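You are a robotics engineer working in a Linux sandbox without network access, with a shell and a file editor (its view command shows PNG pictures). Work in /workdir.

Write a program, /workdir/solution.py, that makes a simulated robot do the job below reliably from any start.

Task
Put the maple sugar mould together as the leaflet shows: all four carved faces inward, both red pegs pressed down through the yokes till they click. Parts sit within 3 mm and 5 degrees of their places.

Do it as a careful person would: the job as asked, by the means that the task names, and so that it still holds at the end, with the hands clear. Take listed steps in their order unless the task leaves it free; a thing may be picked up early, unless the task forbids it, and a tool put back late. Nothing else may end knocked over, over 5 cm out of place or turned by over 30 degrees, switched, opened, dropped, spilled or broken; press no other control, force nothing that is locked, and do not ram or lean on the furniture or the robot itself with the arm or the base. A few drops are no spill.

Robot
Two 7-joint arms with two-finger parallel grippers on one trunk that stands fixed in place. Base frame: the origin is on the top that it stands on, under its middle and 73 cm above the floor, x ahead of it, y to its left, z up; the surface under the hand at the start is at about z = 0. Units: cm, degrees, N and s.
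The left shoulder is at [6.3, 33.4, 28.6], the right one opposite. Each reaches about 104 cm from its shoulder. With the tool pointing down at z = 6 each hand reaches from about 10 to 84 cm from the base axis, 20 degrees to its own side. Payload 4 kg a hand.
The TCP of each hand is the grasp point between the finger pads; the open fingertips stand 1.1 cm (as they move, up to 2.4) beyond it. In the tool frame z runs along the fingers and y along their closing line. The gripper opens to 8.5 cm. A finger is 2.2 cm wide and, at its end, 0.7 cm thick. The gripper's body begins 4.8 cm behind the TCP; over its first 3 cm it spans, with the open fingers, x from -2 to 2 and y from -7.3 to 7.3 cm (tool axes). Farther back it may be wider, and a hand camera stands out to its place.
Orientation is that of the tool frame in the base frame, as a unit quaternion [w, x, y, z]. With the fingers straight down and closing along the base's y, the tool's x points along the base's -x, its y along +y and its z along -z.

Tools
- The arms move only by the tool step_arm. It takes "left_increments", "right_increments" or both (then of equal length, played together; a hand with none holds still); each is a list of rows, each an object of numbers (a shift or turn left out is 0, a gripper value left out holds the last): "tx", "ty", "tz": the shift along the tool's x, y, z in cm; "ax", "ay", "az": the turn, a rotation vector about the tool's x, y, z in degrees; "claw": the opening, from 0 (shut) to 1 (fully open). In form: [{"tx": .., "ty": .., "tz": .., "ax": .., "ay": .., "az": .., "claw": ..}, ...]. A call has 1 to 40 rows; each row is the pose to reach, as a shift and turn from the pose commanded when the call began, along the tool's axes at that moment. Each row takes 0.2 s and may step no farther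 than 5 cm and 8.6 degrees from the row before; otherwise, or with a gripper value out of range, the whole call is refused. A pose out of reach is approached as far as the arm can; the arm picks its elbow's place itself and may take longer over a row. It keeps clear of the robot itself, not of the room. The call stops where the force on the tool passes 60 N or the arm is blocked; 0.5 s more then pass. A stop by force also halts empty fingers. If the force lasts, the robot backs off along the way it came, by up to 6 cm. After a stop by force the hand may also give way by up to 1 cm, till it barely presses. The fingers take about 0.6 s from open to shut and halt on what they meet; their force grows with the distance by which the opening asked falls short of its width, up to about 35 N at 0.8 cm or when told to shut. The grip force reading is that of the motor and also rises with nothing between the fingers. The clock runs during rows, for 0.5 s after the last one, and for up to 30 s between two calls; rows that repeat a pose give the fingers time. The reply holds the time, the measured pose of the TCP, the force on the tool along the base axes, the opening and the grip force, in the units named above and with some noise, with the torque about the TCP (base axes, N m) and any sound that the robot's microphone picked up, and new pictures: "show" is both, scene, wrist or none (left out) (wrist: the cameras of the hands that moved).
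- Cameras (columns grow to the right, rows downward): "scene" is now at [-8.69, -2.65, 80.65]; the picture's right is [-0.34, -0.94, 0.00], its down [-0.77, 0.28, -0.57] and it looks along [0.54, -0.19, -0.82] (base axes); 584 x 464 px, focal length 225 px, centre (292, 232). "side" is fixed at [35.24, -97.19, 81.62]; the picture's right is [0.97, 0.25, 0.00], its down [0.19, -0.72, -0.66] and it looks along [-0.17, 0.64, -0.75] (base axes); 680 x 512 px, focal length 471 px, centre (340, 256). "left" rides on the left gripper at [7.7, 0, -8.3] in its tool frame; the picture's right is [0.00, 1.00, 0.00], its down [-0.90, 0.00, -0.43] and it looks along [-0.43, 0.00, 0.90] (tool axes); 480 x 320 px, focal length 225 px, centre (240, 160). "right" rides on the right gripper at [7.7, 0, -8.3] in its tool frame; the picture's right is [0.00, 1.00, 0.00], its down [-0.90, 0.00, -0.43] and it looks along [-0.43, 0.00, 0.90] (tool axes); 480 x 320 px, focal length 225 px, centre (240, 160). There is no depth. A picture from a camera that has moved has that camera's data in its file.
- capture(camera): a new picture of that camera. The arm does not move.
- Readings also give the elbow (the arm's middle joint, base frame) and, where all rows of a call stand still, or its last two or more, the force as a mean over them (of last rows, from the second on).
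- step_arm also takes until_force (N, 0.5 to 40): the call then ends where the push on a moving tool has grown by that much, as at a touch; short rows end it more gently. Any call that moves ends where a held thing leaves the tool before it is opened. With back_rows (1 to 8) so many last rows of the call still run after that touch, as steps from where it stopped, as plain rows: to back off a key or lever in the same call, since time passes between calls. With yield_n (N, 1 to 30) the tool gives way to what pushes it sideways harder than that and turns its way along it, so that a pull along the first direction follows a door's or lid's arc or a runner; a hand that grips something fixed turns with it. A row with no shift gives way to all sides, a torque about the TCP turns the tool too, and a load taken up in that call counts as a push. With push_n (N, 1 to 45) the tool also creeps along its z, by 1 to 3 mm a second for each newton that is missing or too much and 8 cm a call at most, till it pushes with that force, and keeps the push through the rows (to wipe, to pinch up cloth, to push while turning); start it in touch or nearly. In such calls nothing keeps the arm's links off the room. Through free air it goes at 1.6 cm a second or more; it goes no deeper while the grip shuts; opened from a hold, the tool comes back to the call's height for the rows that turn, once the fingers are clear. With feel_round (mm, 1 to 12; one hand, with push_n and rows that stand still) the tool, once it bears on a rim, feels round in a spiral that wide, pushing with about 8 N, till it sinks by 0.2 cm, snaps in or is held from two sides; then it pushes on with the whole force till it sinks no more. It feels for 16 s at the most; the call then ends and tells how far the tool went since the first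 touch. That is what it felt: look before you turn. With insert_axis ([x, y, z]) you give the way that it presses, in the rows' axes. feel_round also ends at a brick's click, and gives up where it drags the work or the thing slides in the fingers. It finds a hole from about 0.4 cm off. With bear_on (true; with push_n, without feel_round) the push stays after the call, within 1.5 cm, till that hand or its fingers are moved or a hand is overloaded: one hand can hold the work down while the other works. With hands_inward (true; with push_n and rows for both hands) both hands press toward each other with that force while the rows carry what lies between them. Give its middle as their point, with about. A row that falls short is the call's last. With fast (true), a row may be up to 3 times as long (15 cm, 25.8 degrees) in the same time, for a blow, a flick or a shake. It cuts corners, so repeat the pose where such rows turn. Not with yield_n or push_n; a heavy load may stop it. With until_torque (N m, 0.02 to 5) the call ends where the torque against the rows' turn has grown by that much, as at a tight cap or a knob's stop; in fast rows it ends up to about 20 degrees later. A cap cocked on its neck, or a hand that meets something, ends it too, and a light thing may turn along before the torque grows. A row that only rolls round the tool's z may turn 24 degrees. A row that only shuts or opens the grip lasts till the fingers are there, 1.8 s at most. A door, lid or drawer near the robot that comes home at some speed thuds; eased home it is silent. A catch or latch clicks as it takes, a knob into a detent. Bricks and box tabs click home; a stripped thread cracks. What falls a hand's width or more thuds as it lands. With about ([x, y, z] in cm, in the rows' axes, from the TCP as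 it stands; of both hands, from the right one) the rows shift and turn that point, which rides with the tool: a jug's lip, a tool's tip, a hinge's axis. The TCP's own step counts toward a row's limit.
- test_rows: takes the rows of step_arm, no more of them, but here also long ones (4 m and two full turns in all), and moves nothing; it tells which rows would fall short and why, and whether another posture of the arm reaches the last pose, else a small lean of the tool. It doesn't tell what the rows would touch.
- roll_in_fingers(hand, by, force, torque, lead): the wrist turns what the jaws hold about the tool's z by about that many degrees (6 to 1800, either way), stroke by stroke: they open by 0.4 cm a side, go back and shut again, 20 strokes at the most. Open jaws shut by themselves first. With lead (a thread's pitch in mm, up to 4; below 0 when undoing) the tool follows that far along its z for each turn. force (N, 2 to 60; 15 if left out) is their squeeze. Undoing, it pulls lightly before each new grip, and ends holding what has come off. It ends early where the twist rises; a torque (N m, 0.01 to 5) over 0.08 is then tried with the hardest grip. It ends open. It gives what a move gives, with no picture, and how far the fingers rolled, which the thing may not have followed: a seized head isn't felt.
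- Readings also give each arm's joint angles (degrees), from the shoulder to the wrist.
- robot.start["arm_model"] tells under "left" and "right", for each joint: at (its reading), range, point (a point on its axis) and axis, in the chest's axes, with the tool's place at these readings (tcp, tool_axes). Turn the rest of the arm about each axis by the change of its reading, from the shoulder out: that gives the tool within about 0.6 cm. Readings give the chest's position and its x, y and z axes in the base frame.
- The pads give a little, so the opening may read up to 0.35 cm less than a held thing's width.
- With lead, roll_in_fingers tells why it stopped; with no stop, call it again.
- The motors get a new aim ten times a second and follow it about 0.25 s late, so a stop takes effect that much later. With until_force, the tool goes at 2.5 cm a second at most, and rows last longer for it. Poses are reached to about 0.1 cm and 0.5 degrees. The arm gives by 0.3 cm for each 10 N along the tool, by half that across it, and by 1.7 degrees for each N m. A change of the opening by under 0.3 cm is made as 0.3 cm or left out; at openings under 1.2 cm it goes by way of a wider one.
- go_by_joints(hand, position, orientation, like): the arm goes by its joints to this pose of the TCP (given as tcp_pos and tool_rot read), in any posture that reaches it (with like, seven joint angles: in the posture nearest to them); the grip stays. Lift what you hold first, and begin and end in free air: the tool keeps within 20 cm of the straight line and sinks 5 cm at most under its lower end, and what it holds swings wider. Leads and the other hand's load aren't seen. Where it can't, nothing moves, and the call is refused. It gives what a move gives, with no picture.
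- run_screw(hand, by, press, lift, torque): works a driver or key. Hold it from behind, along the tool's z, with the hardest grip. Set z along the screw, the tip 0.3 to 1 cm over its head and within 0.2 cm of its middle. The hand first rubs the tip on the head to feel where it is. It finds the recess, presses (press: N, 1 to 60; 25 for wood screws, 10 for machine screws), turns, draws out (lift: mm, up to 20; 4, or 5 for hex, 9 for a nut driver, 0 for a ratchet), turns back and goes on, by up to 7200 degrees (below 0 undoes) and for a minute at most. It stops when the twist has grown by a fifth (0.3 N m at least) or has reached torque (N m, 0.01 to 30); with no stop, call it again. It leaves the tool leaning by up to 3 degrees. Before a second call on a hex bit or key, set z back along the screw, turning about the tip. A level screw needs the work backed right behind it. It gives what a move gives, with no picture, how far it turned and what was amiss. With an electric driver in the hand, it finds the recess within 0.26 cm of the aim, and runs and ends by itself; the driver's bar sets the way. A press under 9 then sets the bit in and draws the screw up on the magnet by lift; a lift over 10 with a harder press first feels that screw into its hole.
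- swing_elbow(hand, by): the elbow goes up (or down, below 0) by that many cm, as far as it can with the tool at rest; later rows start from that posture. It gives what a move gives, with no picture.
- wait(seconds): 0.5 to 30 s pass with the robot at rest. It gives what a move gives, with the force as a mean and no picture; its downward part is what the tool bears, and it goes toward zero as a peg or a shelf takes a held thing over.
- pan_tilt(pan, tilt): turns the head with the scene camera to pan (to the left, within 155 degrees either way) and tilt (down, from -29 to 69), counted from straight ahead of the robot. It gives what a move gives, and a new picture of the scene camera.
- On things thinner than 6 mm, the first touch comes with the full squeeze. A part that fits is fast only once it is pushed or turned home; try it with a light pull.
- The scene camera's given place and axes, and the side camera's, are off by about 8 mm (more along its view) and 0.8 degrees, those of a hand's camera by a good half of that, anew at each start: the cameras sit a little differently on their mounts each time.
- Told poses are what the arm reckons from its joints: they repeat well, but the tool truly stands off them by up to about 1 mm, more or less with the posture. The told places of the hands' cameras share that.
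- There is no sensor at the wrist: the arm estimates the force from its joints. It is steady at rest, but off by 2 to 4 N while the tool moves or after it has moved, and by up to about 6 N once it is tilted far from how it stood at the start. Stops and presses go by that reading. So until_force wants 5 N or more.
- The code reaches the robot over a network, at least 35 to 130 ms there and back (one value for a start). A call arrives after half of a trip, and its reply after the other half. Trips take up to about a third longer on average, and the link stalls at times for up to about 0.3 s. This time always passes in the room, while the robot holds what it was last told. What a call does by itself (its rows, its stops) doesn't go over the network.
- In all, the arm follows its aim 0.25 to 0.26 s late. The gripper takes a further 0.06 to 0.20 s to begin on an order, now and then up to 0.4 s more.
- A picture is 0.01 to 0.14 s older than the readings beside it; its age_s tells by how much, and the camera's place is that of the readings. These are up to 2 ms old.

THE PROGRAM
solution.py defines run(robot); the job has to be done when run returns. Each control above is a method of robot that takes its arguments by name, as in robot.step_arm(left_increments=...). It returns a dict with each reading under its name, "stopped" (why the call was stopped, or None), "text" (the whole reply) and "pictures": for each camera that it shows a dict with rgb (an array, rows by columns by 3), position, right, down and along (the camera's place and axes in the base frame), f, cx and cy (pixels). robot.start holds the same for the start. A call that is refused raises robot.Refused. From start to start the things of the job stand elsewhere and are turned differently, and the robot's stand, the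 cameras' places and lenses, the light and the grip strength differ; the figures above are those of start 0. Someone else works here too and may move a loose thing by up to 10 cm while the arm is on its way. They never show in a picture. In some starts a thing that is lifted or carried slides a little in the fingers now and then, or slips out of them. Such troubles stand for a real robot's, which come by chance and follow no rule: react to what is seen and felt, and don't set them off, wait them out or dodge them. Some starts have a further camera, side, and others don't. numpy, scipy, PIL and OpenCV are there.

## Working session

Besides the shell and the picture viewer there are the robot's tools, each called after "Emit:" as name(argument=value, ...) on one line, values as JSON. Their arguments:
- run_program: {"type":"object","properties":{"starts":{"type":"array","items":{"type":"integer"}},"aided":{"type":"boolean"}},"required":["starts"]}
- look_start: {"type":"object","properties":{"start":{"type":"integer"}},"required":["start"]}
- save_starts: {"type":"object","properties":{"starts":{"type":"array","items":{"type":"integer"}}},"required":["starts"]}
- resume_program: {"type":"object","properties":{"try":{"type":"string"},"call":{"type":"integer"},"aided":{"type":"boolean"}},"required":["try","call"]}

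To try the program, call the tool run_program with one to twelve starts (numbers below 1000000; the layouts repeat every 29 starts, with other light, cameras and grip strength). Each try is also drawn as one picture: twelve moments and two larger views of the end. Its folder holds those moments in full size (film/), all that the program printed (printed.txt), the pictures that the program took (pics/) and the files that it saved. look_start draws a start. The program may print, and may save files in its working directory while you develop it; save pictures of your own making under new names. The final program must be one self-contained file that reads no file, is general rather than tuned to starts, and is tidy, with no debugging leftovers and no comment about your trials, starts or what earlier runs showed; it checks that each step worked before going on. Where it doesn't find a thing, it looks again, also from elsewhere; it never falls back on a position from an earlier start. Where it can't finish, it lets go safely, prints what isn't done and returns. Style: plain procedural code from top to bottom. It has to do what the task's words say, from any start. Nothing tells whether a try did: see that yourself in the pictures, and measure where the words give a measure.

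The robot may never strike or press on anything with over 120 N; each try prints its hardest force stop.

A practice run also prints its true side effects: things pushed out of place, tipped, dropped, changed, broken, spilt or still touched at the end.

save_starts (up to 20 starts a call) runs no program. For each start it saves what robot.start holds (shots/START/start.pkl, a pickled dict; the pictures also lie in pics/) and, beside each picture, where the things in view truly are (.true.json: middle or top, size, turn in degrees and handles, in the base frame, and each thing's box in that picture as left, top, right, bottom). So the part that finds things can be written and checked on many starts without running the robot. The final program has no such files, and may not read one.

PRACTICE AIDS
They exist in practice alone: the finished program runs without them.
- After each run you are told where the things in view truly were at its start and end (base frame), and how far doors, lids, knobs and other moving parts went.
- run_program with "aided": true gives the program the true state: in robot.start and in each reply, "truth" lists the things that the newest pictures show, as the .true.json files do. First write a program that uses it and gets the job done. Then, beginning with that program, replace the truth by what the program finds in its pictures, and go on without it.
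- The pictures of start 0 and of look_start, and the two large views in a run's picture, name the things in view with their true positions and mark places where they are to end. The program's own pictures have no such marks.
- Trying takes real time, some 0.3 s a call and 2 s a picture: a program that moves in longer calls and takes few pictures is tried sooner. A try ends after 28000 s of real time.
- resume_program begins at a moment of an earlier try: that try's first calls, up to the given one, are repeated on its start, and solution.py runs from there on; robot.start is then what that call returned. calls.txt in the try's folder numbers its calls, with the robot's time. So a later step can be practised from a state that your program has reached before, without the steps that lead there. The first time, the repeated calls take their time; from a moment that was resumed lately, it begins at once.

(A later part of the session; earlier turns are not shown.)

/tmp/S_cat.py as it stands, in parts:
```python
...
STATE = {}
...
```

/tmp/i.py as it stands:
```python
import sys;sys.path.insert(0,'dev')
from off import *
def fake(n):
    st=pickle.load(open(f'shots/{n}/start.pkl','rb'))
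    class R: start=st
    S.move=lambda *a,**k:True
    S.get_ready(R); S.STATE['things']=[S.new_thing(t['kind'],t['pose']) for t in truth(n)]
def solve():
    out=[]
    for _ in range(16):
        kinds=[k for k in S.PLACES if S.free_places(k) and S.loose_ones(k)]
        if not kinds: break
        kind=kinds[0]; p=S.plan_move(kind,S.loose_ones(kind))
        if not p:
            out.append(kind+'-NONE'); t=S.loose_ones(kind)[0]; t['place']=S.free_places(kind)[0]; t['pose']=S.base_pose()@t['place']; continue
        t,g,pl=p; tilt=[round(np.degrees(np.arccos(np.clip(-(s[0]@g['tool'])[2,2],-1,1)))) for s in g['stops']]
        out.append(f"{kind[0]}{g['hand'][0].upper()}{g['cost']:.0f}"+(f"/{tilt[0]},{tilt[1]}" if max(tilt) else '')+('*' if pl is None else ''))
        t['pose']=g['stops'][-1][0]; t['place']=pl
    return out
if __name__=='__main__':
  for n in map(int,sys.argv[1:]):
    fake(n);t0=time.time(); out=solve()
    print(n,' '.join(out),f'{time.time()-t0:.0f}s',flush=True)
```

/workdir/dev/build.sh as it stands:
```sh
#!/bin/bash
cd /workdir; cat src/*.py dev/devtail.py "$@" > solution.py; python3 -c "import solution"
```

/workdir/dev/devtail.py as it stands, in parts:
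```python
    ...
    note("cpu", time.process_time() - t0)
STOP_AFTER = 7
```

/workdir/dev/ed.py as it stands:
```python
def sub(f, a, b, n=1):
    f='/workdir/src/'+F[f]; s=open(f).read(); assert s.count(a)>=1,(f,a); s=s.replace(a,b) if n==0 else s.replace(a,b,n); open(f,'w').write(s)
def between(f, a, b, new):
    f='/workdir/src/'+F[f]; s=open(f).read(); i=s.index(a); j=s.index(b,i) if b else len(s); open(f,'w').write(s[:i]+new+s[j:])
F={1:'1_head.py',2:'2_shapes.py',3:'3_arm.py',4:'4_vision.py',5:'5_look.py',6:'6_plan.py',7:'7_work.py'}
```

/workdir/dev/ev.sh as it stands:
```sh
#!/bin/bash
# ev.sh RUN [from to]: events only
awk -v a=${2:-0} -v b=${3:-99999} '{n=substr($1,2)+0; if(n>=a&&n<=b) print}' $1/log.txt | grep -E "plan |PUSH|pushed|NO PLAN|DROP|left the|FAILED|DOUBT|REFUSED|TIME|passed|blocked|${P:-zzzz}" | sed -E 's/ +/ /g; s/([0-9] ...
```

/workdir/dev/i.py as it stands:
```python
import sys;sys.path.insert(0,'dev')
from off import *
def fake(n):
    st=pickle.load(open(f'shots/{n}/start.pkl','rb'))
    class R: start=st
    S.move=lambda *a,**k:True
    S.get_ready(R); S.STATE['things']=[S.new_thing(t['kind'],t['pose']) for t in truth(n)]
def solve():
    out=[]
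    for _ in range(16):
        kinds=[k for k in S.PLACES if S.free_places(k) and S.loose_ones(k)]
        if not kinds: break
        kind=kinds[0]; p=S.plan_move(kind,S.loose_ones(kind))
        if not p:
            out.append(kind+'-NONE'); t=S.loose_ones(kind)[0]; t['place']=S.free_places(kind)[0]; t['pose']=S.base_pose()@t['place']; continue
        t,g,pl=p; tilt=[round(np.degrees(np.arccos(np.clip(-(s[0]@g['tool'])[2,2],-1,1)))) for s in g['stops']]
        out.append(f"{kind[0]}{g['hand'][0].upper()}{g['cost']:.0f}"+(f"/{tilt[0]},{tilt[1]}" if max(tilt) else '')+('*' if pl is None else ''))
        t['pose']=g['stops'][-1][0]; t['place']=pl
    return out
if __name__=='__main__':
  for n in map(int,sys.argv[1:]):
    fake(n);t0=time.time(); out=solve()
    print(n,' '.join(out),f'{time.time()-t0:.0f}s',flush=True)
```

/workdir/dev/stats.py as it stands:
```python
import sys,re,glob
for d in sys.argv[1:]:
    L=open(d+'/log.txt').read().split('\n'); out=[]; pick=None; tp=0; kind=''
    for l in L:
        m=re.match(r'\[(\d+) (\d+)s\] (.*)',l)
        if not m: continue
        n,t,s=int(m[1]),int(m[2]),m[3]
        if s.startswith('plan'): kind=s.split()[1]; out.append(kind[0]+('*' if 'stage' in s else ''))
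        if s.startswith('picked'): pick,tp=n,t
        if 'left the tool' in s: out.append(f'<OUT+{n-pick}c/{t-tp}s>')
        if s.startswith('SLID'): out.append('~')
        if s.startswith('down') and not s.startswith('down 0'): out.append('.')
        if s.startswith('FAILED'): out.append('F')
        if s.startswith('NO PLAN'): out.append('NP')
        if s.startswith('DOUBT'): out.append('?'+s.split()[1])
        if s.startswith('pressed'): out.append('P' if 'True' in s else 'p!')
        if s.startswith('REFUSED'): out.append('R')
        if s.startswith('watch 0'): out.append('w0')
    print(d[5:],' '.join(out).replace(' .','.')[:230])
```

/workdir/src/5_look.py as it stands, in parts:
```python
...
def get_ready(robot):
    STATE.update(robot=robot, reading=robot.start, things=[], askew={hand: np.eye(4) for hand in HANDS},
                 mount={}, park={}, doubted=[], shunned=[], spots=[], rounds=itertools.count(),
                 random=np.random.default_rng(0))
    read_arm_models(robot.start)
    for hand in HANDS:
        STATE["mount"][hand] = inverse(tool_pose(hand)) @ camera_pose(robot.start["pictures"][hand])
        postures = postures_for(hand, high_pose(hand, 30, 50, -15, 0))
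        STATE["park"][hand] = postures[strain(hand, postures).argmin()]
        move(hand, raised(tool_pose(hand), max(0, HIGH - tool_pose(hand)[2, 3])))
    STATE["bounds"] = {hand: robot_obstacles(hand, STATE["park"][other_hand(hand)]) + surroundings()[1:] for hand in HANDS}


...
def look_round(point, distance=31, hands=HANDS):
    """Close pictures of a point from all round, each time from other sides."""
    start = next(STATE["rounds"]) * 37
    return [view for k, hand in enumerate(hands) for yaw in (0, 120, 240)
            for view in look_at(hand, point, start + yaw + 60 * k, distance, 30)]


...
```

```bash
cd /workdir/dev && python3 - <<'E'
from ed import *
sub(5,'''    start = next(STATE["rounds"]) * 37''','''    start = STATE["random"].uniform(0, 360)''')
sub(5,'''spots=[], rounds=itertools.count(),
                 random=np.random.default_rng(0))''','''spots=[], random=np.random.default_rng(0))''')
E
cat > offset.py <<'E'


# ---- dev only: a poor first aim, to practise feeling in
TRIES = [(0, 0.15, 0.6)] + TRIES
E
cd ..; sed -i 's/^STOP_AFTER = 7/STOP_AFTER = 12/' dev/devtail.py; dev/build.sh dev/offset.py && OMP_NUM_THREADS=1 timeout 500 python3 dev/i.py 0 5 11 17
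```

```text
0 sL0 sR3 eR62/15,15 eL71/30,30 yL21 yR21 pR1 pR47/15,15 28s
5 sR38 sL69/30,30 eL0 eL27 yL21 yL25 pR1 pR1 26s
11 sR0 sR25 eL0 eR44/15,15 yL21 yR21 pR1 pR1 28s
17 sL0 sL91/30,30 eL0 eR0 yR21 yR21 pR1 pR3 30s
```

Emit:
run_program(starts=[1,4,5,7,8,10,12,13,14,15,24,27])

```text
start 1: the program ran to its end; ended at 1175 s after 509 calls; force stops 0; side effects: none; picture: runs/016_start1/film.png
truly, at the start (base frame, cm): mould base middle [22.1, 14.3, 1.1], turned -32.0 degrees; mould side middle [20.3, 36.8, 3.3], turned -80.0 degrees; mould end middle [10.6, -3.0, 3.9], turned -63.0 degrees; notched yoke middle [3.0, -21.8, 1.5], turned 74.0 degrees; mould side middle [32.4, 44.7, 3.3], turned -88.0 degrees; mould end middle [24.3, -24.9, 3.9], turned -97.0 degrees; notched yoke middle [19.5, -39.7, 1.5], turned 93.0 degrees; locking peg middle [33.3, -27.5, 5.3], turned 84.0 degrees; locking peg middle [32.8, -32.5, 5.3], turned 84.0 degrees; water pitcher middle [46.2, 7.9, 9.5], turned 120.0 degrees; plastic tumbler middle [49.0, -28.0, 5.3], turned 90.0 degrees; plastic tumbler middle [46.0, -19.0, 5.3], turned 90.0 degrees; plastic tumbler middle [49.0, -10.0, 5.3], turned 90.0 degrees; peg block middle [33.0, -30.0, 1.6], turned -96.0 degrees; leaflet middle [49.7, 43.9, 13.3], turned -95.0 degrees
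truly, at the end (base frame, cm): mould base middle [22.1, 14.3, 1.1], turned -31.0 degrees; mould side middle [23.9, 17.2, 4.7], turned -31.0 degrees; mould end middle [17.8, 16.9, 6.1], turned 59.0 degrees; notched yoke middle [28.5, 10.4, 7.5], turned 149.0 degrees; mould side middle [20.4, 11.4, 4.7], turned 149.0 degrees; mould end middle [26.4, 11.7, 6.1], turned -121.0 degrees; notched yoke middle [15.7, 18.2, 7.5], turned 149.0 degrees; locking peg middle [15.8, 18.2, 6.1], turned 149.0 degrees; locking peg middle [28.5, 10.4, 6.1], turned 166.0 degrees; leaflet middle [49.7, 43.9, 13.3], turned -95.0 degrees; peg block middle [33.0, -30.0, 1.6], turned -96.0 degrees; plastic tumbler middle [49.0, -28.0, 5.3], turned 90.0 degrees
The mould is together.

start 4: the program ran to its end; ended at 934 s after 405 calls; force stops 0; side effects: none; picture: runs/016_start4/film.png
truly, at the start (base frame, cm): mould base middle [33.4, 11.8, 1.1], turned -86.0 degrees; mould side middle [26.4, 34.6, 3.3], turned -72.0 degrees; mould end middle [12.7, -16.4, 3.9], turned -111.0 degrees; notched yoke middle [21.5, 6.7, 1.5], turned 149.0 degrees; mould side middle [36.7, 41.6, 3.3], turned -99.0 degrees; mould end middle [26.7, -20.6, 3.9], turned -89.0 degrees; notched yoke middle [19.5, -27.9, 1.5], turned 43.0 degrees; locking peg middle [42.0, -22.7, 5.3], turned 60.0 degrees; locking peg middle [39.5, -27.0, 5.3], turned 60.0 degrees; plastic tumbler middle [51.0, -24.0, 5.3], turned 90.0 degrees; water pitcher middle [51.2, 2.9, 9.5], turned 120.0 degrees; plastic tumbler middle [54.0, -33.0, 5.3], turned 90.0 degrees; plastic tumbler middle [54.0, -15.0, 5.3], turned 90.0 degrees; peg block middle [40.8, -24.8, 1.6], turned -120.0 degrees; leaflet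 middle [53.6, 40.4, 13.3], turned -86.0 degrees
truly, at the end (base frame, cm): mould base middle [33.4, 11.8, 1.1], turned -84.0 degrees; mould side middle [30.1, 11.5, 4.7], turned 96.0 degrees; mould end middle [33.0, 16.8, 6.1], turned 6.0 degrees; notched yoke middle [32.7, 19.3, 7.5], turned -84.0 degrees; mould side middle [36.8, 12.2, 4.7], turned -84.0 degrees; mould end middle [34.0, 6.9, 6.1], turned -174.0 degrees; notched yoke middle [34.2, 4.4, 7.5], turned -84.0 degrees; locking peg middle [32.6, 19.3, 6.1], turned 97.0 degrees; locking peg middle [34.2, 4.4, 6.1], turned 97.0 degrees; leaflet middle [53.6, 40.4, 13.3], turned -86.0 degrees; plastic tumbler middle [54.0, -33.0, 5.3], turned 90.0 degrees; peg block middle [40.7, -24.8, 1.6], turned -121.0 degrees; plastic tumbler middle [51.0, -24.0, 5.3], turned 90.0 degrees
The mould is together.

start 5: the program ran to its end; ended at 1565 s after 606 calls; force stops 0; side effects: none; picture: runs/016_start5/film.png
truly, at the start (base frame, cm): mould base middle [20.2, 8.0, 1.1], turned -89.0 degrees; mould side middle [23.1, 36.4, 3.3], turned -102.0 degrees; mould end middle [25.9, -17.9, 3.9], turned -119.0 degrees; notched yoke middle [18.6, -35.1, 1.5], turned 128.0 degrees; mould side middle [28.7, 34.0, 3.3], turned -89.0 degrees; mould end middle [30.1, -26.1, 3.9], turned -93.0 degrees; notched yoke middle [10.3, -22.4, 1.5], turned -45.0 degrees; locking peg middle [33.3, -38.6, 5.3], turned 92.0 degrees; locking peg middle [33.4, -43.6, 5.3], turned 92.0 degrees; water pitcher middle [46.2, -2.1, 9.5], turned 120.0 degrees; plastic tumbler middle [49.0, -38.0, 5.3], turned 90.0 degrees; plastic tumbler middle [46.0, -29.0, 5.3], turned 90.0 degrees; plastic tumbler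 middle [49.0, -20.0, 5.3], turned 90.0 degrees; peg block middle [33.4, -41.1, 1.6], turned -88.0 degrees; leaflet middle [44.4, 33.9, 13.3], turned -99.0 degrees
truly, at the end (base frame, cm): mould base middle [20.2, 8.0, 1.1], turned -86.0 degrees; mould side middle [16.8, 7.7, 4.7], turned 94.0 degrees; mould end middle [19.9, 13.0, 6.1], turned 4.0 degrees; notched yoke middle [19.7, 15.4, 7.5], turned 94.0 degrees; mould side middle [23.6, 8.2, 4.7], turned -86.0 degrees; mould end middle [20.5, 3.0, 6.1], turned -176.0 degrees; notched yoke middle [20.7, 0.5, 7.5], turned -86.0 degrees; locking peg middle [19.7, 15.4, 6.1], turned -67.0 degrees; locking peg middle [20.7, 0.5, 6.1], turned 95.0 degrees; leaflet middle [44.4, 33.9, 13.3], turned -99.0 degrees; peg block middle [33.4, -41.1, 1.6], turned -88.0 degrees; plastic tumbler middle [49.0, -38.0, 5.3], turned 90.0 degrees; plastic tumbler middle [46.0, -29.0, 5.3], turned 90.0 degrees; cubby 12 door middle [42.9, 92.1, 37.8], turned to 0.0 degrees (shut 0.0, open 95.0)
truly, parts that move: cubby 11 door turns from 0 (shut) to 95 (open) degrees: 0 at the start, 0 to 0 on the way, 0 at the end; cubby 12 door turns from 0 (shut) to 95 (open) degrees: 0 at the start, 0 to 0 on the way, 0 at the end
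The mould is together.

start 7: the program ran to its end; ended at 951 s after 424 calls; force stops 0; side effects: none; picture: runs/016_start7/film.png
truly, at the start (base frame, cm): mould base middle [18.1, 10.1, 1.1], turned -165.0 degrees; mould side middle [21.3, 46.7, 3.3], turned -114.0 degrees; mould end middle [21.7, -13.8, 3.9], turned -83.0 degrees; notched yoke middle [9.3, -9.8, 1.5], turned -97.0 degrees; mould side middle [30.2, 36.5, 3.3], turned -91.0 degrees; mould end middle [20.6, -21.7, 3.9], turned -63.0 degrees; notched yoke middle [35.8, -35.2, 1.5], turned 47.0 degrees; locking peg middle [33.9, -22.0, 5.3], turned 56.0 degrees; locking peg middle [31.1, -26.1, 5.3], turned 56.0 degrees; water pitcher middle [46.2, 7.9, 9.5], turned 120.0 degrees; plastic tumbler middle [49.0, -28.0, 5.3], turned 90.0 degrees; plastic tumbler middle [46.0, -19.0, 5.3], turned 90.0 degrees; plastic tumbler middle [49.0, -10.0, 5.3], turned 90.0 degrees; peg block middle [32.5, -24.1, 1.6], turned -124.0 degrees; leaflet middle [45.3, 43.7, 13.3], turned -86.0 degrees
truly, at the end (base frame, cm): mould base middle [18.5, 10.0, 1.1], turned -165.0 degrees; mould side middle [19.4, 6.7, 4.7], turned -165.0 degrees; mould end middle [23.3, 11.3, 6.1], turned -75.0 degrees; notched yoke middle [11.3, 8.0, 7.5], turned -165.0 degrees; mould side middle [17.6, 13.3, 4.7], turned 15.0 degrees; mould end middle [13.7, 8.6, 6.1], turned 105.0 degrees; notched yoke middle [25.8, 12.0, 7.5], turned 15.0 degrees; locking peg middle [11.3, 8.0, 6.1], turned 15.0 degrees; locking peg middle [25.8, 12.0, 6.1], turned 15.0 degrees; leaflet middle [45.3, 43.7, 13.3], turned -86.0 degrees; plastic tumbler middle [49.0, -28.0, 5.3], turned 90.0 degrees; peg block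 middle [32.5, -24.1, 1.6], turned -124.0 degrees
The mould is together.

start 8: the program ran to its end; ended at 3365 s after 1091 calls; force stops 0; side effects: none; picture: runs/016_start8/film.png
truly, at the start (base frame, cm): mould base middle [15.7, 10.6, 1.1], turned -87.0 degrees; mould side middle [21.9, 34.3, 3.3], turned -75.0 degrees; mould end middle [23.3, -20.6, 3.9], turned -113.0 degrees; notched yoke middle [18.6, -12.7, 1.5], turned -106.0 degrees; mould side middle [36.5, 30.4, 3.3], turned -59.0 degrees; mould end middle [27.9, -27.7, 3.9], turned -90.0 degrees; notched yoke middle [36.5, -20.8, 1.5], turned -144.0 degrees; locking peg middle [36.7, -30.9, 5.3], turned 74.0 degrees; locking peg middle [35.3, -35.7, 5.3], turned 74.0 degrees; water pitcher middle [51.2, -2.1, 9.5], turned 120.0 degrees; plastic tumbler middle [51.0, -29.0, 5.3], turned 90.0 degrees; plastic tumbler middle [54.0, -20.0, 5.3], turned 90.0 degrees; plastic tumbler middle [54.0, -38.0, 5.3], turned 90.0 degrees; leaflet middle [55.5, 34.8, 13.3], turned -86.0 degrees; peg block middle [36.0, -33.3, 1.6], turned -106.0 degrees
truly, at the end (base frame, cm): mould base middle [15.8, 10.5, 1.1], turned -86.0 degrees; mould side middle [12.4, 10.2, 4.7], turned 94.0 degrees; mould end middle [15.4, 15.4, 6.1], turned 4.0 degrees; notched yoke middle [16.3, 3.0, 7.5], turned -85.0 degrees; mould side middle [19.2, 10.7, 4.7], turned -86.0 degrees; mould end middle [16.1, 5.5, 6.1], turned -176.0 degrees; notched yoke middle [15.2, 18.0, 7.5], turned -85.0 degrees; locking peg middle [41.1, -4.4, 0.8], turned 146.0 degrees; locking peg middle [35.3, -35.7, 5.3], turned 75.0 degrees; peg block middle [36.0, -33.3, 1.6], turned -105.0 degrees; leaflet middle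 [55.5, 34.8, 13.3], turned -86.0 degrees; plastic tumbler middle [54.0, -38.0, 5.3], turned 90.0 degrees; plastic tumbler middle [51.0, -29.0, 5.3], turned 90.0 degrees; cubby 11 door middle [17.9, 92.1, 37.8], turned to 0.0 degrees (shut 0.0, open 95.0)
truly, parts that move: cubby 11 door turns from 0 (shut) to 95 (open) degrees: 0 at the start, 0 to 0 on the way, 0 at the end
Not done: 2 of the 2 pegs not in place.

start 10: the program ran to its end; ended at 1408 s after 550 calls; force stops 0; side effects: none; picture: runs/016_start10/film.png
truly, at the start (base frame, cm): mould base middle [22.5, 17.7, 1.1], turned -166.0 degrees; mould side middle [23.6, 40.9, 3.3], turned -90.0 degrees; mould end middle [12.2, -17.6, 3.9], turned -122.0 degrees; notched yoke middle [19.4, -6.0, 1.5], turned 89.0 degrees; mould side middle [33.3, 40.8, 3.3], turned -122.0 degrees; mould end middle [16.3, -25.3, 3.9], turned -65.0 degrees; notched yoke middle [21.1, -44.9, 1.5], turned -128.0 degrees; locking peg middle [33.9, -23.4, 5.3], turned 90.0 degrees; locking peg middle [33.9, -28.4, 5.3], turned 90.0 degrees; plastic tumbler middle [51.0, -24.0, 5.3], turned 90.0 degrees; water pitcher middle [51.2, 2.9, 9.5], turned 120.0 degrees; plastic tumbler middle [54.0, -15.0, 5.3], turned 90.0 degrees; plastic tumbler middle [54.0, -33.0, 5.3], turned 90.0 degrees; peg block middle [33.9, -25.9, 1.6], turned -90.0 degrees; leaflet middle [54.7, 39.5, 13.3], turned -97.0 degrees
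truly, at the end (base frame, cm): mould base middle [22.5, 17.7, 1.1], turned -164.0 degrees; mould side middle [21.6, 20.9, 4.7], turned 16.0 degrees; mould end middle [27.3, 19.0, 6.1], turned -74.0 degrees; notched yoke middle [15.3, 15.5, 7.5], turned 16.0 degrees; mould side middle [23.5, 14.4, 4.7], turned -164.0 degrees; mould end middle [17.7, 16.3, 6.1], turned 106.0 degrees; notched yoke middle [29.8, 19.6, 7.5], turned -164.0 degrees; locking peg middle [29.7, 19.6, 6.1], turned 17.0 degrees; locking peg middle [15.3, 15.5, 6.1], turned 16.0 degrees; leaflet middle [54.7, 39.5, 13.3], turned -97.0 degrees; peg block middle [33.9, -25.9, 1.6], turned -90.0 degrees; plastic tumbler middle [54.0, -33.0, 5.3], turned 90.0 degrees; plastic tumbler middle [51.0, -24.0, 5.3], turned 90.0 degrees
The mould is together.

start 12: the program ran to its end; ended at 1226 s after 507 calls; force stops 0; side effects: none; picture: runs/016_start12/film.png
truly, at the start (base frame, cm): mould base middle [14.8, -9.7, 1.1], turned 82.0 degrees; mould side middle [16.5, 15.1, 3.3], turned -64.0 degrees; mould end middle [16.1, -31.8, 3.9], turned -119.0 degrees; notched yoke middle [30.4, -32.7, 1.5], turned -89.0 degrees; mould side middle [25.6, 16.2, 3.3], turned -98.0 degrees; mould end middle [13.4, -47.7, 3.9], turned -121.0 degrees; notched yoke middle [38.0, -42.2, 1.5], turned 3.0 degrees; locking peg middle [30.4, -50.6, 5.3], turned 86.0 degrees; locking peg middle [30.0, -55.6, 5.3], turned 86.0 degrees; water pitcher middle [51.2, -17.1, 9.5], turned 120.0 degrees; plastic tumbler middle [54.0, -53.0, 5.3], turned 90.0 degrees; leaflet middle [49.2, 22.0, 13.3], turned -91.0 degrees; plastic tumbler middle [51.0, -44.0, 5.3], turned 90.0 degrees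; peg block middle [30.2, -53.1, 1.6], turned -94.0 degrees; plastic tumbler middle [54.0, -35.0, 5.3], turned 90.0 degrees
truly, at the end (base frame, cm): mould base middle [14.8, -9.3, 1.1], turned 84.0 degrees; mould side middle [11.5, -8.9, 4.7], turned 84.0 degrees; mould end middle [14.4, -14.3, 6.1], turned 174.0 degrees; notched yoke middle [14.1, -16.7, 7.5], turned -96.0 degrees; mould side middle [18.2, -9.6, 4.7], turned -96.0 degrees; mould end middle [15.3, -4.3, 6.1], turned -6.0 degrees; notched yoke middle [15.6, -1.9, 7.5], turned 84.0 degrees; locking peg middle [15.6, -1.9, 6.1], turned -97.0 degrees; locking peg middle [14.1, -16.7, 6.1], turned -95.0 degrees; cubby 11 door middle [17.9, 77.1, 37.8], turned to 0.0 degrees (shut 0.0, open 95.0); cubby 12 door middle [47.9, 77.1, 37.8], turned to 0.0 degrees (shut 0.0, open 95.0); peg block middle [30.2, -53.1, 1.6], turned -94.0 degrees; plastic tumbler middle [51.0, -44.0, 5.3], turned 90.0 degrees; plastic tumbler middle [54.0, -53.0, 5.3], turned 90.0 degrees; plastic tumbler middle [54.0, -35.0, 5.3], turned 90.0 degrees; leaflet middle [49.2, 22.0, 13.3], turned -91.0 degrees
truly, parts that move: cubby 12 door turns from 0 (shut) to 95 (open) degrees: 0 at the start, 0 to 0 on the way, 0 at the end; cubby 11 door turns from 0 (shut) to 95 (open) degrees: 0 at the start, 0 to 0 on the way, 0 at the end; cubby 7 door turns from 0 (shut) to 95 (open) degrees: 0 at the start, 0 to 0 on the way, 0 at the end
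The mould is together.

start 13: the program ran to its end; ended at 960 s after 435 calls; force stops 0; side effects: none; picture: runs/016_start13/film.png
truly, at the start (base frame, cm): mould base middle [26.7, 11.3, 1.1], turned -13.0 degrees; mould side middle [27.8, 34.8, 3.3], turned -98.0 degrees; mould end middle [24.9, -6.2, 3.9], turned -78.0 degrees; notched yoke middle [35.7, -38.6, 1.5], turned 13.0 degrees; mould side middle [38.1, 39.9, 3.3], turned -79.0 degrees; mould end middle [24.4, -22.6, 3.9], turned -82.0 degrees; notched yoke middle [3.6, -25.8, 1.5], turned 91.0 degrees; locking peg middle [30.7, -19.6, 5.3], turned 78.0 degrees; locking peg middle [29.6, -24.5, 5.3], turned 78.0 degrees; plastic tumbler middle [54.0, -15.0, 5.3], turned 90.0 degrees; plastic tumbler middle [51.0, -24.0, 5.3], turned 90.0 degrees; water pitcher middle [51.2, 2.9, 9.5], turned 120.0 degrees; peg block middle [30.1, -22.0, 1.6], turned -102.0 degrees; plastic tumbler middle [54.0, -33.0, 5.3], turned 90.0 degrees; leaflet middle [56.7, 39.0, 13.3], turned -92.0 degrees
truly, at the end (base frame, cm): mould base middle [26.6, 11.4, 1.1], turned -11.0 degrees; mould side middle [27.2, 14.7, 4.7], turned -11.0 degrees; mould end middle [31.5, 10.5, 6.1], turned -101.0 degrees; notched yoke middle [19.2, 12.7, 7.5], turned 169.0 degrees; mould side middle [26.0, 8.0, 4.7], turned 169.0 degrees; mould end middle [21.7, 12.3, 6.1], turned 79.0 degrees; notched yoke middle [34.0, 10.0, 7.5], turned 169.0 degrees; locking peg middle [19.1, 12.7, 6.1], turned 169.0 degrees; locking peg middle [33.9, 10.0, 6.1], turned 170.0 degrees; leaflet middle [56.7, 39.0, 13.3], turned -92.0 degrees; plastic tumbler middle [54.0, -33.0, 5.3], turned 90.0 degrees; peg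 block middle [30.1, -22.0, 1.6], turned -102.0 degrees; plastic tumbler middle [51.0, -24.0, 5.3], turned 90.0 degrees
The mould is together.

start 14: the program ran to its end; ended at 1053 s after 434 calls; force stops 0; side effects: none; picture: runs/016_start14/film.png
truly, at the start (base frame, cm): mould base middle [20.8, 4.3, 1.1], turned -170.0 degrees; mould side middle [19.3, 30.2, 3.3], turned -101.0 degrees; mould end middle [30.7, -30.6, 3.9], turned -80.0 degrees; notched yoke middle [22.2, -40.0, 1.5], turned -176.0 degrees; mould side middle [31.1, 23.0, 3.3], turned -59.0 degrees; mould end middle [19.9, -27.3, 3.9], turned -121.0 degrees; notched yoke middle [26.2, -18.2, 1.5], turned 0.0 degrees; locking peg middle [33.2, -43.7, 5.3], turned 117.0 degrees; locking peg middle [35.5, -48.2, 5.3], turned 117.0 degrees; water pitcher middle [51.2, -7.1, 9.5], turned 120.0 degrees; plastic tumbler middle [51.0, -34.0, 5.3], turned 90.0 degrees; peg block middle [34.4, -46.0, 1.6], turned -63.0 degrees; plastic tumbler middle [54.0, -43.0, 5.3], turned 90.0 degrees; plastic tumbler middle [54.0, -25.0, 5.3], turned 90.0 degrees; leaflet middle [53.8, 29.9, 13.3], turned -100.0 degrees
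truly, at the end (base frame, cm): mould base middle [20.8, 4.1, 1.1], turned -169.0 degrees; mould side middle [20.2, 7.4, 4.7], turned 11.0 degrees; mould end middle [25.8, 5.0, 6.1], turned -79.0 degrees; notched yoke middle [28.3, 5.5, 7.5], turned -169.0 degrees; mould side middle [21.5, 0.8, 4.7], turned -169.0 degrees; mould end middle [15.9, 3.1, 6.1], turned 101.0 degrees; notched yoke middle [13.5, 2.7, 7.5], turned 11.0 degrees; locking peg middle [28.2, 5.5, 6.1], turned 11.0 degrees; locking peg middle [13.5, 2.7, 6.1], turned 11.0 degrees; peg block middle [34.4, -46.0, 1.6], turned -63.0 degrees; cubby 11 door middle [17.9, 87.1, 37.8], turned to 0.0 degrees (shut 0.0, open 95.0); plastic tumbler middle [54.0, -43.0, 5.3], turned 90.0 degrees; plastic tumbler middle [51.0, -34.0, 5.3], turned 90.0 degrees; leaflet middle [53.8, 29.9, 13.3], turned -100.0 degrees; cubby 12 door middle [47.9, 87.1, 37.8], turned to 0.0 degrees (shut 0.0, open 95.0)
truly, parts that move: cubby 12 door turns from 0 (shut) to 95 (open) degrees: 0 at the start, 0 to 0 on the way, 0 at the end; cubby 11 door turns from 0 (shut) to 95 (open) degrees: 0 at the start, 0 to 0 on the way, 0 at the end
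The mould is together.

start 15: the program ran to its end; ended at 879 s after 382 calls; force stops 0; side effects: none; picture: runs/016_start15/film.png
truly, at the start (base frame, cm): mould base middle [22.3, 2.6, 1.1], turned -162.0 degrees; mould side middle [21.9, 26.7, 3.3], turned -109.0 degrees; mould end middle [30.3, -21.4, 3.9], turned -50.0 degrees; notched yoke middle [19.7, -10.2, 1.5], turned -74.0 degrees; mould side middle [35.5, 27.6, 3.3], turned -99.0 degrees; mould end middle [17.1, -39.3, 3.9], turned -70.0 degrees; notched yoke middle [7.0, -19.4, 1.5], turned -12.0 degrees; locking peg middle [36.4, -29.4, 5.3], turned 126.0 degrees; locking peg middle [39.4, -33.5, 5.3], turned 126.0 degrees; water pitcher middle [51.2, -7.1, 9.5], turned 120.0 degrees; leaflet middle [54.1, 27.4, 13.3], turned -84.0 degrees; plastic tumbler middle [51.0, -34.0, 5.3], turned 90.0 degrees; peg block middle [37.9, -31.4, 1.6], turned -54.0 degrees; plastic tumbler middle [54.0, -43.0, 5.3], turned 90.0 degrees; plastic tumbler middle [54.0, -25.0, 5.3], turned 90.0 degrees
truly, at the end (base frame, cm): mould base middle [22.5, 2.8, 1.1], turned -160.0 degrees; mould side middle [21.4, 5.9, 4.7], turned 20.0 degrees; mould end middle [27.3, 4.4, 6.1], turned -70.0 degrees; notched yoke middle [29.7, 5.2, 7.5], turned 20.0 degrees; mould side middle [23.7, -0.5, 4.7], turned -160.0 degrees; mould end middle [17.8, 1.0, 6.1], turned 110.0 degrees; notched yoke middle [15.5, 0.2, 7.5], turned 19.0 degrees; locking peg middle [15.5, 0.2, 6.1], turned 20.0 degrees; locking peg middle [29.6, 5.2, 6.1], turned 21.0 degrees; peg block middle [37.9, -31.4, 1.6], turned -54.0 degrees; cubby 11 door middle [17.9, 87.1, 37.8], turned to 0.0 degrees (shut 0.0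, open 95.0); plastic tumbler middle [54.0, -43.0, 5.3], turned 90.0 degrees; plastic tumbler middle [51.0, -34.0, 5.3], turned 90.0 degrees; cubby 12 door middle [47.9, 87.1, 37.8], turned to 0.0 degrees (shut 0.0, open 95.0); leaflet middle [54.1, 27.4, 13.3], turned -84.0 degrees
truly, parts that move: cubby 12 door turns from 0 (shut) to 95 (open) degrees: 0 at the start, 0 to 0 on the way, 0 at the end; cubby 11 door turns from 0 (shut) to 95 (open) degrees: 0 at the start, 0 to 0 on the way, 0 at the end
The mould is together.

start 24: the program ran to its end; ended at 1744 s after 713 calls; force stops 0; side effects: none; picture: runs/016_start24/film.png
truly, at the start (base frame, cm): mould base middle [18.8, -4.3, 1.1], turned 91.0 degrees; mould side middle [22.4, 32.3, 3.3], turned -125.0 degrees; mould end middle [33.5, -21.4, 3.9], turned -121.0 degrees; notched yoke middle [29.3, -51.9, 1.5], turned -34.0 degrees; mould side middle [31.1, 24.6, 3.3], turned -90.0 degrees; mould end middle [27.1, -37.0, 3.9], turned -57.0 degrees; notched yoke middle [7.1, -15.6, 1.5], turned 27.0 degrees; locking peg middle [37.5, -37.9, 5.3], turned 80.0 degrees; locking peg middle [36.7, -42.8, 5.3], turned 80.0 degrees; water pitcher middle [51.2, -7.1, 9.5], turned 120.0 degrees; plastic tumbler middle [51.0, -34.0, 5.3], turned 90.0 degrees; peg block middle [37.1, -40.3, 1.6], turned -100.0 degrees; plastic tumbler middle [54.0, -43.0, 5.3], turned 90.0 degrees; plastic tumbler middle [54.0, -25.0, 5.3], turned 90.0 degrees; leaflet middle [51.6, 28.1, 13.3], turned -98.0 degrees
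truly, at the end (base frame, cm): mould base middle [18.8, -4.0, 1.1], turned 94.0 degrees; mould side middle [15.5, -4.1, 4.7], turned 94.0 degrees; mould end middle [19.2, -8.9, 6.1], turned -176.0 degrees; notched yoke middle [19.4, -11.4, 7.5], turned 94.0 degrees; mould side middle [22.3, -3.7, 4.7], turned -86.0 degrees; mould end middle [18.6, 1.0, 6.1], turned 4.0 degrees; notched yoke middle [18.3, 3.6, 7.5], turned 94.0 degrees; locking peg middle [19.4, -11.3, 6.1], turned -119.0 degrees; locking peg middle [18.3, 3.6, 6.1], turned 84.0 degrees; peg block middle [37.1, -40.3, 1.6], turned -100.0 degrees; cubby 11 door middle [17.9, 87.1, 37.8], turned to 0.0 degrees (shut 0.0, open 95.0); plastic tumbler middle [54.0, -43.0, 5.3], turned 90.0 degrees; plastic tumbler middle [51.0, -34.0, 5.3], turned 90.0 degrees; leaflet middle [51.6, 28.1, 13.3], turned -98.0 degrees; cubby 12 door middle [47.9, 87.1, 37.8], turned to 0.0 degrees (shut 0.0, open 95.0)
truly, parts that move: cubby 12 door turns from 0 (shut) to 95 (open) degrees: 0 at the start, 0 to 0 on the way, 0 at the end; cubby 11 door turns from 0 (shut) to 95 (open) degrees: 0 at the start, 0 to 0 on the way, 0 at the end
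The mould is together.

start 27: the program ran to its end; ended at 861 s after 401 calls; force stops 0; side effects: none; picture: runs/016_start27/film.png
truly, at the start (base frame, cm): mould base middle [14.0, -17.9, 1.1], turned -4.0 degrees; mould side middle [14.6, 1.2, 3.3], turned -97.0 degrees; mould end middle [29.4, -44.4, 3.9], turned -83.0 degrees; notched yoke middle [29.2, -30.3, 1.5], turned 6.0 degrees; mould side middle [27.3, 1.2, 3.3], turned -119.0 degrees; mould end middle [19.0, -54.6, 3.9], turned -110.0 degrees; notched yoke middle [17.1, -38.8, 1.5], turned -18.0 degrees; locking peg middle [36.1, -54.9, 5.3], turned 85.0 degrees; locking peg middle [35.7, -59.9, 5.3], turned 85.0 degrees; plastic tumbler middle [49.0, -58.0, 5.3], turned 90.0 degrees; plastic tumbler middle [46.0, -49.0, 5.3], turned 90.0 degrees; plastic tumbler middle [49.0, -40.0, 5.3], turned 90.0 degrees; peg block middle [35.9, -57.4, 1.6], turned -95.0 degrees; leaflet middle [51.3, 15.3, 13.3], turned -90.0 degrees; water pitcher middle [46.2, -22.1, 9.5], turned 120.0 degrees
truly, at the end (base frame, cm): mould base middle [14.0, -18.1, 1.1], turned -3.0 degrees; mould side middle [13.8, -21.4, 4.7], turned 177.0 degrees; mould end middle [19.0, -18.3, 6.1], turned -93.0 degrees; notched yoke middle [6.5, -17.5, 7.5], turned -3.0 degrees; mould side middle [14.2, -14.6, 4.7], turned -3.0 degrees; mould end middle [9.0, -17.8, 6.1], turned 87.0 degrees; notched yoke middle [21.5, -18.5, 7.5], turned 177.0 degrees; locking peg middle [21.5, -18.5, 6.1], turned 178.0 degrees; locking peg middle [6.5, -17.5, 6.1], turned -153.0 degrees; cubby 12 door middle [42.9, 72.1, 37.8], turned to 0.0 degrees (shut 0.0, open 95.0); cubby 11 door middle [12.9, 72.1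, 37.8], turned to 0.0 degrees (shut 0.0, open 95.0); plastic tumbler middle [46.0, -49.0, 5.3], turned 90.0 degrees; peg block middle [35.9, -57.4, 1.6], turned -95.0 degrees; plastic tumbler middle [49.0, -58.0, 5.3], turned 90.0 degrees; plastic tumbler middle [49.0, -40.0, 5.3], turned 90.0 degrees; cubby 8 door middle [42.9, 72.1, 67.8], turned to 0.0 degrees (shut 0.0, open 95.0)
truly, parts that move: cubby 12 door turns from 0 (shut) to 95 (open) degrees: 0 at the start, 0 to 0 on the way, 0 at the end; cubby 11 door turns from 0 (shut) to 95 (open) degrees: 0 at the start, 0 to 0 on the way, 0 at the end; cubby 8 door turns from 0 (shut) to 95 (open) degrees: 0 at the start, 0 to 0 on the way, 0 at the end; cubby 7 door turns from 0 (shut) to 95 (open) degrees: 0 at the start, 0 to 0 on the way, 0 at the end
The mould is together.
```

```bash
cd /workdir; python3 dev/stats.py runs/016*; P="found peg|picked|refit peg" dev/ev.sh runs/016_start8 250 1100 | head -90
```

```text
016_start1 s ~. s e <OUT+1c/2s> F e. e* e ~ y F y F y F y ~ ~. y R p ~ ~ P p P
016_start10 s s e ~ ~ e ~ y <OUT+2c/4s> F y* <OUT+7c/21s> F y y ~. p P p P
016_start12 s s e ~ e y F y ~ NP F y p P p ~ ~. P
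016_start13 s s e e y ?yoke y F y F y F y F y F y F y F y F y F y F y R ~.. p. P p P
016_start14 s s e e y y F y p P p P
016_start15 s s. e ~ e ~ y y p P p P
016_start24 s s ~ e ~ e y ~. y ~ p <OUT+6c/13s> F p* p <OUT+1c/2s> F p ~ P p <OUT+3c/6s> F p R ~.. ~. ~.... ~. P
016_start27 s s e ~ e y ~ ~ y ~ ~.. p ~ P p ~ ~. P
016_start4 s ~. s. e e y. y p P p P
016_start5 s s e ~ e y y p ~ P p <OUT+4c/8s> F NP F NP F p* p P
016_start7 s s ~. e e y ~. y. p P p. P
016_start8 s ~ s e e ~ y y ~ p <OUT+4c/10s> F p F p F p F p F p* F p F p F NP F p F p F p F p F
[258 617s] plan peg right 1.4 [ 0. 0. 10.2 -180. 0. 0. ] mould [16.3 2.8 1.8 0.0 0.0 94.2]
[262 638s] refit peg [-0.1 -0.0 0. 0. -0. -0. ] 0.7 46.4
[264 642s] refit peg [-0.0 0.0 0. 0. -0. -0. ] 0.7 69.0
[266 644s] refit peg [-0.0 -0.0 0. 0.0 -0. 0. ] 0.7 107.2
[267 646s] picked [-0.0 -0.0 0.0 0.0 0.0 0.0] 1.9
[271 656s] STOP go_by_joints stopped (right hand): the held thing left the tool
[271 656s] FAILED
[307 769s] found peg [ 35.2 -35.7 9.3] [ 35.2 -35.7 0.6 0.0 -0.0 -105.4] 0.0
[307 769s] found peg [ 34.6 -33.4 12.5 ] [ 35.4 -36.3 4.2 -18.0 13.7 104.1] 0.3
[335 858s] found peg [ 35.2 -35.7 9.2] [ 35.2 -35.7 0.6 0.0 -0.0 -105.5] 0.0
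[335 858s] found peg [44.9 23.2 13.3] [ 51.8 22.0 8.3 -77.2 6.6 152.6] 0.3
[335 858s] plan peg right 58.6 [ 0. 0. 10.2 0. 180. 0. ] mould [ 15.1 17.8 1.8 -0.0 0.0 -85.7]
[340 876s] refit peg [-0.1 0.0 0.1 -0.0 -0. -0.0] 0.2 47.2
[340 876s] FAILED
[378 998s] found peg [ 35.2 -35.7 9.3] [ 35.2 -35.7 0.6 0.0 -0.0 -105.5] 0.0
[378 998s] found peg [ 34.6 -33.4 12.5 ] [ 35.3 -36.1 4.2 -16.4 12.6 104.0] 0.3
[403 1078s] found peg [ 35.2 -35.7 9.3] [ 35.2 -35.7 0.6 0.0 -0.0 -105.4] 0.0
[403 1078s] found peg [ 34.6 -33.5 12.0] [ 35.4 -36.4 3.8 -17.6 12.8 106.7] 0.3
[403 1078s] plan peg left 24.5 [ 0. 0. 10.2 0. 180. 0. ] mould [16.2 2.9 1.9 0.0 0.0 94.2]
[408 1107s] refit peg [ 0.1 0.2 0.0 -0.2 0. 0.7] 0.0 42.4
[408 1107s] FAILED
[444 1207s] found peg [ 35.2 -35.7 9.3] [ 35.2 -35.7 0.6 0.0 -0.0 -105.4] 0.0
[444 1207s] found peg [ 34.6 -33.5 12.5] [ 35.4 -36.3 4.3 -17.7 13.5 104.3] 0.4
[467 1291s] found peg [ 35.1 -35.7 9.3 ] [ 35.2 -35.7 0.6 0.0 -0.0 -105.4] 0.0
[467 1291s] found peg [ 4.5 -72.6 1.3] [ 10.3 -67.8 5.7 131.8 45.8 -79.2] 0.4
[467 1291s] plan peg right 164.1 [ -1.4 0. 9.4 0. 120. 0. ] mould [ 16.3 2.9 1.9 0.0 0.0 124.2]
[470 1311s] refit peg [-0.0 0.0 0.1 0.3 -0. 0.1 ] 0.0 116.4
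[470 1311s] FAILED
[506 1433s] found peg [ 35.2 -35.7 9.3] [ 35.2 -35.7 0.6 0.0 -0.0 -105.4] 0.0
[535 1520s] found peg [ 35.2 -35.7 9.3] [ 35.2 -35.7 0.6 0.0 -0.0 -105.4] 0.0
[535 1520s] found peg [ 35.8 -38.2 6.4 ] [ 34.4 -32.7 -0.1 26.6 35.2 -70.8] 0.4
[535 1520s] plan peg right 54.2 [ 0. 0. 10.2 -180. 0. 0. ] mould [ 16.3 2.9 1.9 -0.0 0.0 -85.7]
[539 1535s] refit peg [ 0.0 0.0 0.0 -0.2 0. 0.3] 0.1 32.1
[539 1535s] FAILED
[575 1647s] found peg [ 35.1 -35.7 9.3] [ 35.2 -35.7 0.6 0.0 -0.0 -105.4] 0.0
[575 1647s] found peg [ 34.6 -33.5 12.4] [ 35.3 -36.2 4.2 -16.8 13.0 103.3] 0.3
[603 1737s] found peg [ 35.2 -35.7 9.3] [ 35.2 -35.7 0.6 0.0 -0.0 -105.4] 0.0
[603 1737s] found peg [ 4.0 -74.1 1.0] [ 8.9 -67.3 0.1 91.0 46.2 -97.7] 0.3
[603 1737s] plan peg right 23.4 [-2.1 0. 8.6 0. 90. 0. ] stage [ 34.3 -7.8 0.3 86.5 49.9 -93.6 ]
[607 1768s] refit peg [-0. 0.0 -0.0 -0.0 -0. 0.0] 0.0 115.7
[607 1768s] FAILED
[643 1890s] found peg [ 35.1 -35.7 9.3] [ 35.2 -35.7 0.6 0.0 -0.0 -105.4] 0.0
[671 1976s] found peg [ 35.1 -35.7 9.3] [ 35.2 -35.7 0.6 0.0 -0.0 -105.4] 0.0
[671 1976s] found peg [ 34.6 -33.5 12.5] [ 35.4 -36.3 4.2 -17.5 13.5 103.7] 0.3
[671 1976s] plan peg right 30.3 [ -0.4 0. 10.2 0. 165. 0. ] mould [ 16.3 2.9 1.9 -0.0 0.0 -85.7]
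[675 2000s] refit peg [ 0.1 -0.0 0.0 0.4 -0. -1.2] 0.2 56.3
[675 2000s] FAILED
[711 2110s] found peg [ 35.2 -35.7 9.3] [ 35.2 -35.7 0.6 0.0 -0.0 -105.5] 0.0
[711 2110s] found peg [ 35.7 -38.2 6.3 ] [ 34.4 -32.6 -0.1 27.2 35.3 -71.6] 0.4
[738 2193s] found peg [ 35.2 -35.7 9.3] [ 35.2 -35.7 0.6 0.0 -0.0 -105.5] 0.0
[738 2193s] found peg [45.0 23.3 13.1] [ 51.8 21.5 8.3 -76.5 10.2 147.5] 0.3
[738 2193s] plan peg right 72.5 [ 0. 0. 10.2 0. 180. 0. ] mould [15.2 17.8 1.9 0.0 0.0 94.2]
[744 2221s] refit peg [ 0.0 -0.0 0.0 -0.8 0. 0.5] 0.2 100.8
[744 2221s] FAILED
[781 2336s] found peg [ 35.1 -35.7 9.3] [ 35.2 -35.7 0.6 0.0 -0.0 -105.5] 0.0
[781 2336s] found peg [ 34.6 -33.4 12.5] [ 35.3 -36.1 4.1 -16.5 12.5 104.4] 0.4
[809 2429s] found peg [ 35.2 -35.7 9.3] [ 35.2 -35.7 0.6 0.0 -0.0 -105.4] 0.0
[809 2429s] found peg [48.5 47.1 7.0 ] [ 47.8 39.0 4.3 -52.2 57.5 72.3] 0.5
[809 2429s] NO PLAN peg
[809 2429s] PUSH left [ 48.5 46.8 10.5 -125.6 -96.3 -33.6] [-9.5 2.5 0. ] True
[813 2455s] refit peg [ 0. 0. 0. -0. 0. -0.] 0.0 0.0
[813 2455s] FAILED
[850 2562s] found peg [ 35.2 -35.7 9.4] [ 35.2 -35.7 0.6 0.0 -0.0 -105.4] 0.0
[850 2562s] found peg [ 35.7 -38.2 6.4] [ 34.4 -32.8 -0.1 26.2 34.6 -71.0] 0.4
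[878 2646s] found peg [ 35.2 -35.7 9.3] [ 35.2 -35.7 0.6 0.0 -0.0 -105.4] 0.0
[878 2646s] found peg [47.2 16.4 10.1] [ 49.2 15.3 1.8 -20.7 4.9 151.6] 0.3
[878 2646s] plan peg right 26.7 [ -0.4 0. 10.2 -178.4 0. -23.4] mould [15.2 17.8 1.9 -0.0 0.0 94.2]
[883 2670s] refit peg [-0.0 -0.0 -0.0 0.0 -0. -0.0] 0.2 11.2
[883 2670s] FAILED
[920 2793s] found peg [ 35.1 -35.7 9.3] [ 35.2 -35.7 0.6 0.0 -0.0 -105.4] 0.0
[920 2793s] found peg [ 3.8 -74.4 1.0] [ 9.3 -68.0 2.3 109.4 49.2 -89.7] 0.4
[949 2881s] found peg [ 35.1 -35.7 9.3] [ 35.2 -35.7 0.6 0.0 -0.0 -105.4] 0.0
[949 2881s] found peg [ 35.7 -38.2 6.3] [ 34.4 -32.7 -0.1 26.8 35.3 -70.8] 0.4
[949 2881s] plan peg right 74.7 [ 0.8 0. 10.0 -0. -150. -0. ] mould [16.3 2.9 1.9 0.0 0.0 94.2]
[953 2909s] refit peg [-0.0 -0.0 0.0 0.1 -0. 0.1] 0.1 20.5
[953 2909s] FAILED
[989 3020s] found peg [ 35.1 -35.7 9.3] [ 35.2 -35.7 0.7 0.0 -0.0 -105.5] 0.0
[989 3020s] found peg [ 35.7 -37.8 6.6] [ 34.1 -32.1 0.3 26.8 36.1 -69.6] 0.4
[1017 3102s] found peg [ 35.1 -35.7 9.3] [ 35.2 -35.7 0.7 0.0 -0.0 -105.5] 0.0
[1017 3102s] found peg [44.9 23.2 13.2] [ 51.8 22.0 8.3 -77.1 7.1 151.9] 0.3
[1017 3102s] plan peg left 74.3 [ -1.1 0. 9.7 0. 135. 0. ] mould [15.2 17.8 1.9 0.0 0.0 94.2]
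[1021 3129s] refit peg [ 0. -0.0 0.0 0.1 0. -0.0] 0.0 122.3
[1021 3129s] FAILED
[1057 3231s] found peg [ 35.1 -35.7 9.4] [ 35.2 -35.7 0.7 0.0 -0.0 -105.4] 0.0
[1057 3231s] found peg [ 34.6 -33.5 12.5] [ 35.4 -36.3 4.2 -17.5 13.3 104.4] 0.4
[1084 3323s] found peg [ 35.1 -35.7 9.3] [ 35.2 -35.7 0.6 0.0 -0.0 -105.4] 0.0
[1084 3323s] found peg [ 34.4 -33.6 12.4] [ 35.4 -36.2 3.9 -16.8 12.0 107.7] 0.3
[1084 3323s] plan peg right 37.1 [ 0.4 0. 10.2 -0. -165. -0. ] mould [ 16.3 2.9 1.9 -0.0 0.0 -85.7 ]
[1088 3350s] refit peg [ 0.0 0.0 -0.0 -0.0 0. -0.0] 0.2 12.1
[1088 3350s] FAILED
```

```bash
cd /workdir && OMP_NUM_THREADS=1 python3 dev/see.py runs/016_start8 | cut -c1-900 | tr -d "' " ; cat dev/mkcases.py; OMP_NUM_THREADS=1 python3 dev/see.py runs/016_start8 276 278 280 293 295 297 -s 1.1 -c 3
```

```text
[(5,l),(7,l),(9,l),(11,l),(13,l),(15,l),(17,l),(19,l),(22,r),(24,r),(26,r),(28,r),(30,r),(32,r),(34,r),(36,r),(39,l),(42,l),(45,l),(48,r),(51,r),(53,r),(56,r),(58,r),(60,r),(67,r),(68,l),(70,r),(71,l),(73,r),(74,l),(78,r),(79,l),(83,l),(84,r),(89,l),(91,l),(93,l),(100,l),(101,r),(103,l),(104,r),(106,l),(107,r),(113,l),(114,r),(118,l),(119,r),(123,l),(125,l),(127,l),(134,l),(135,r),(137,l),(138,r),(140,l),(141,r),(147,l),(148,r),(152,l),(153,r),(157,r),(159,r),(161,r),(169,r),(170,l),(172,r),(173,l),(175,r),(176,l),(182,r),(183,l),(187,l),(188,r),(193,l),(195,l),(197,l),(204,l),(205
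# mkcases.py : saves views and beliefs of look-rounds after drops to /tmp/cases
import sys; sys.path.insert(0,'/workdir/dev')
from tum import *
import re,os
os.makedirs('/tmp/cases',exist_ok=True)
for run in sys.argv[1:]:
    L=open(run+'/log.txt').read().split('\n'); k=0
    for i,l in enumerate(L):
        if 'left the tool' in l:
            kind=[m for m in L[:i] if '] plan ' in m][-1].split()[3]
            if kind=='peg': continue
            rest=[m for m in L[i:] if f'] found {kind} ' in m][:2]
            if len(rest)<2: continue
            end=int(rest[1].split()[0][1:]); name=f'/tmp/cases/{os.path.basename(run)}_{end}_{kind}.pkl'
            if os.path.exists(name): continue
            V=look_round_views(run,end)
            for t in S.STATE["things"]:
                if t["place"] is not None: t["place"] = next(q for q in S.PLACES[t["kind"]] if np.allclose(q, t["place"]))
            for v in V: v['image']=v['image'].astype(np.float16); v['tint']=v['tint'].astype(np.float16); v['red']=v['red'].astype(np.float16)
            pickle.dump((V,dict(S.STATE),kind),open(name,'wb'))
            print(name[11:],len(V),[(round(t['match'],2),S.twist(t['pose']).round(1).tolist()) for t in S.of_kind(kind) if t['place'] is None],len(S.of_kind(kind)),flush=True)
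```

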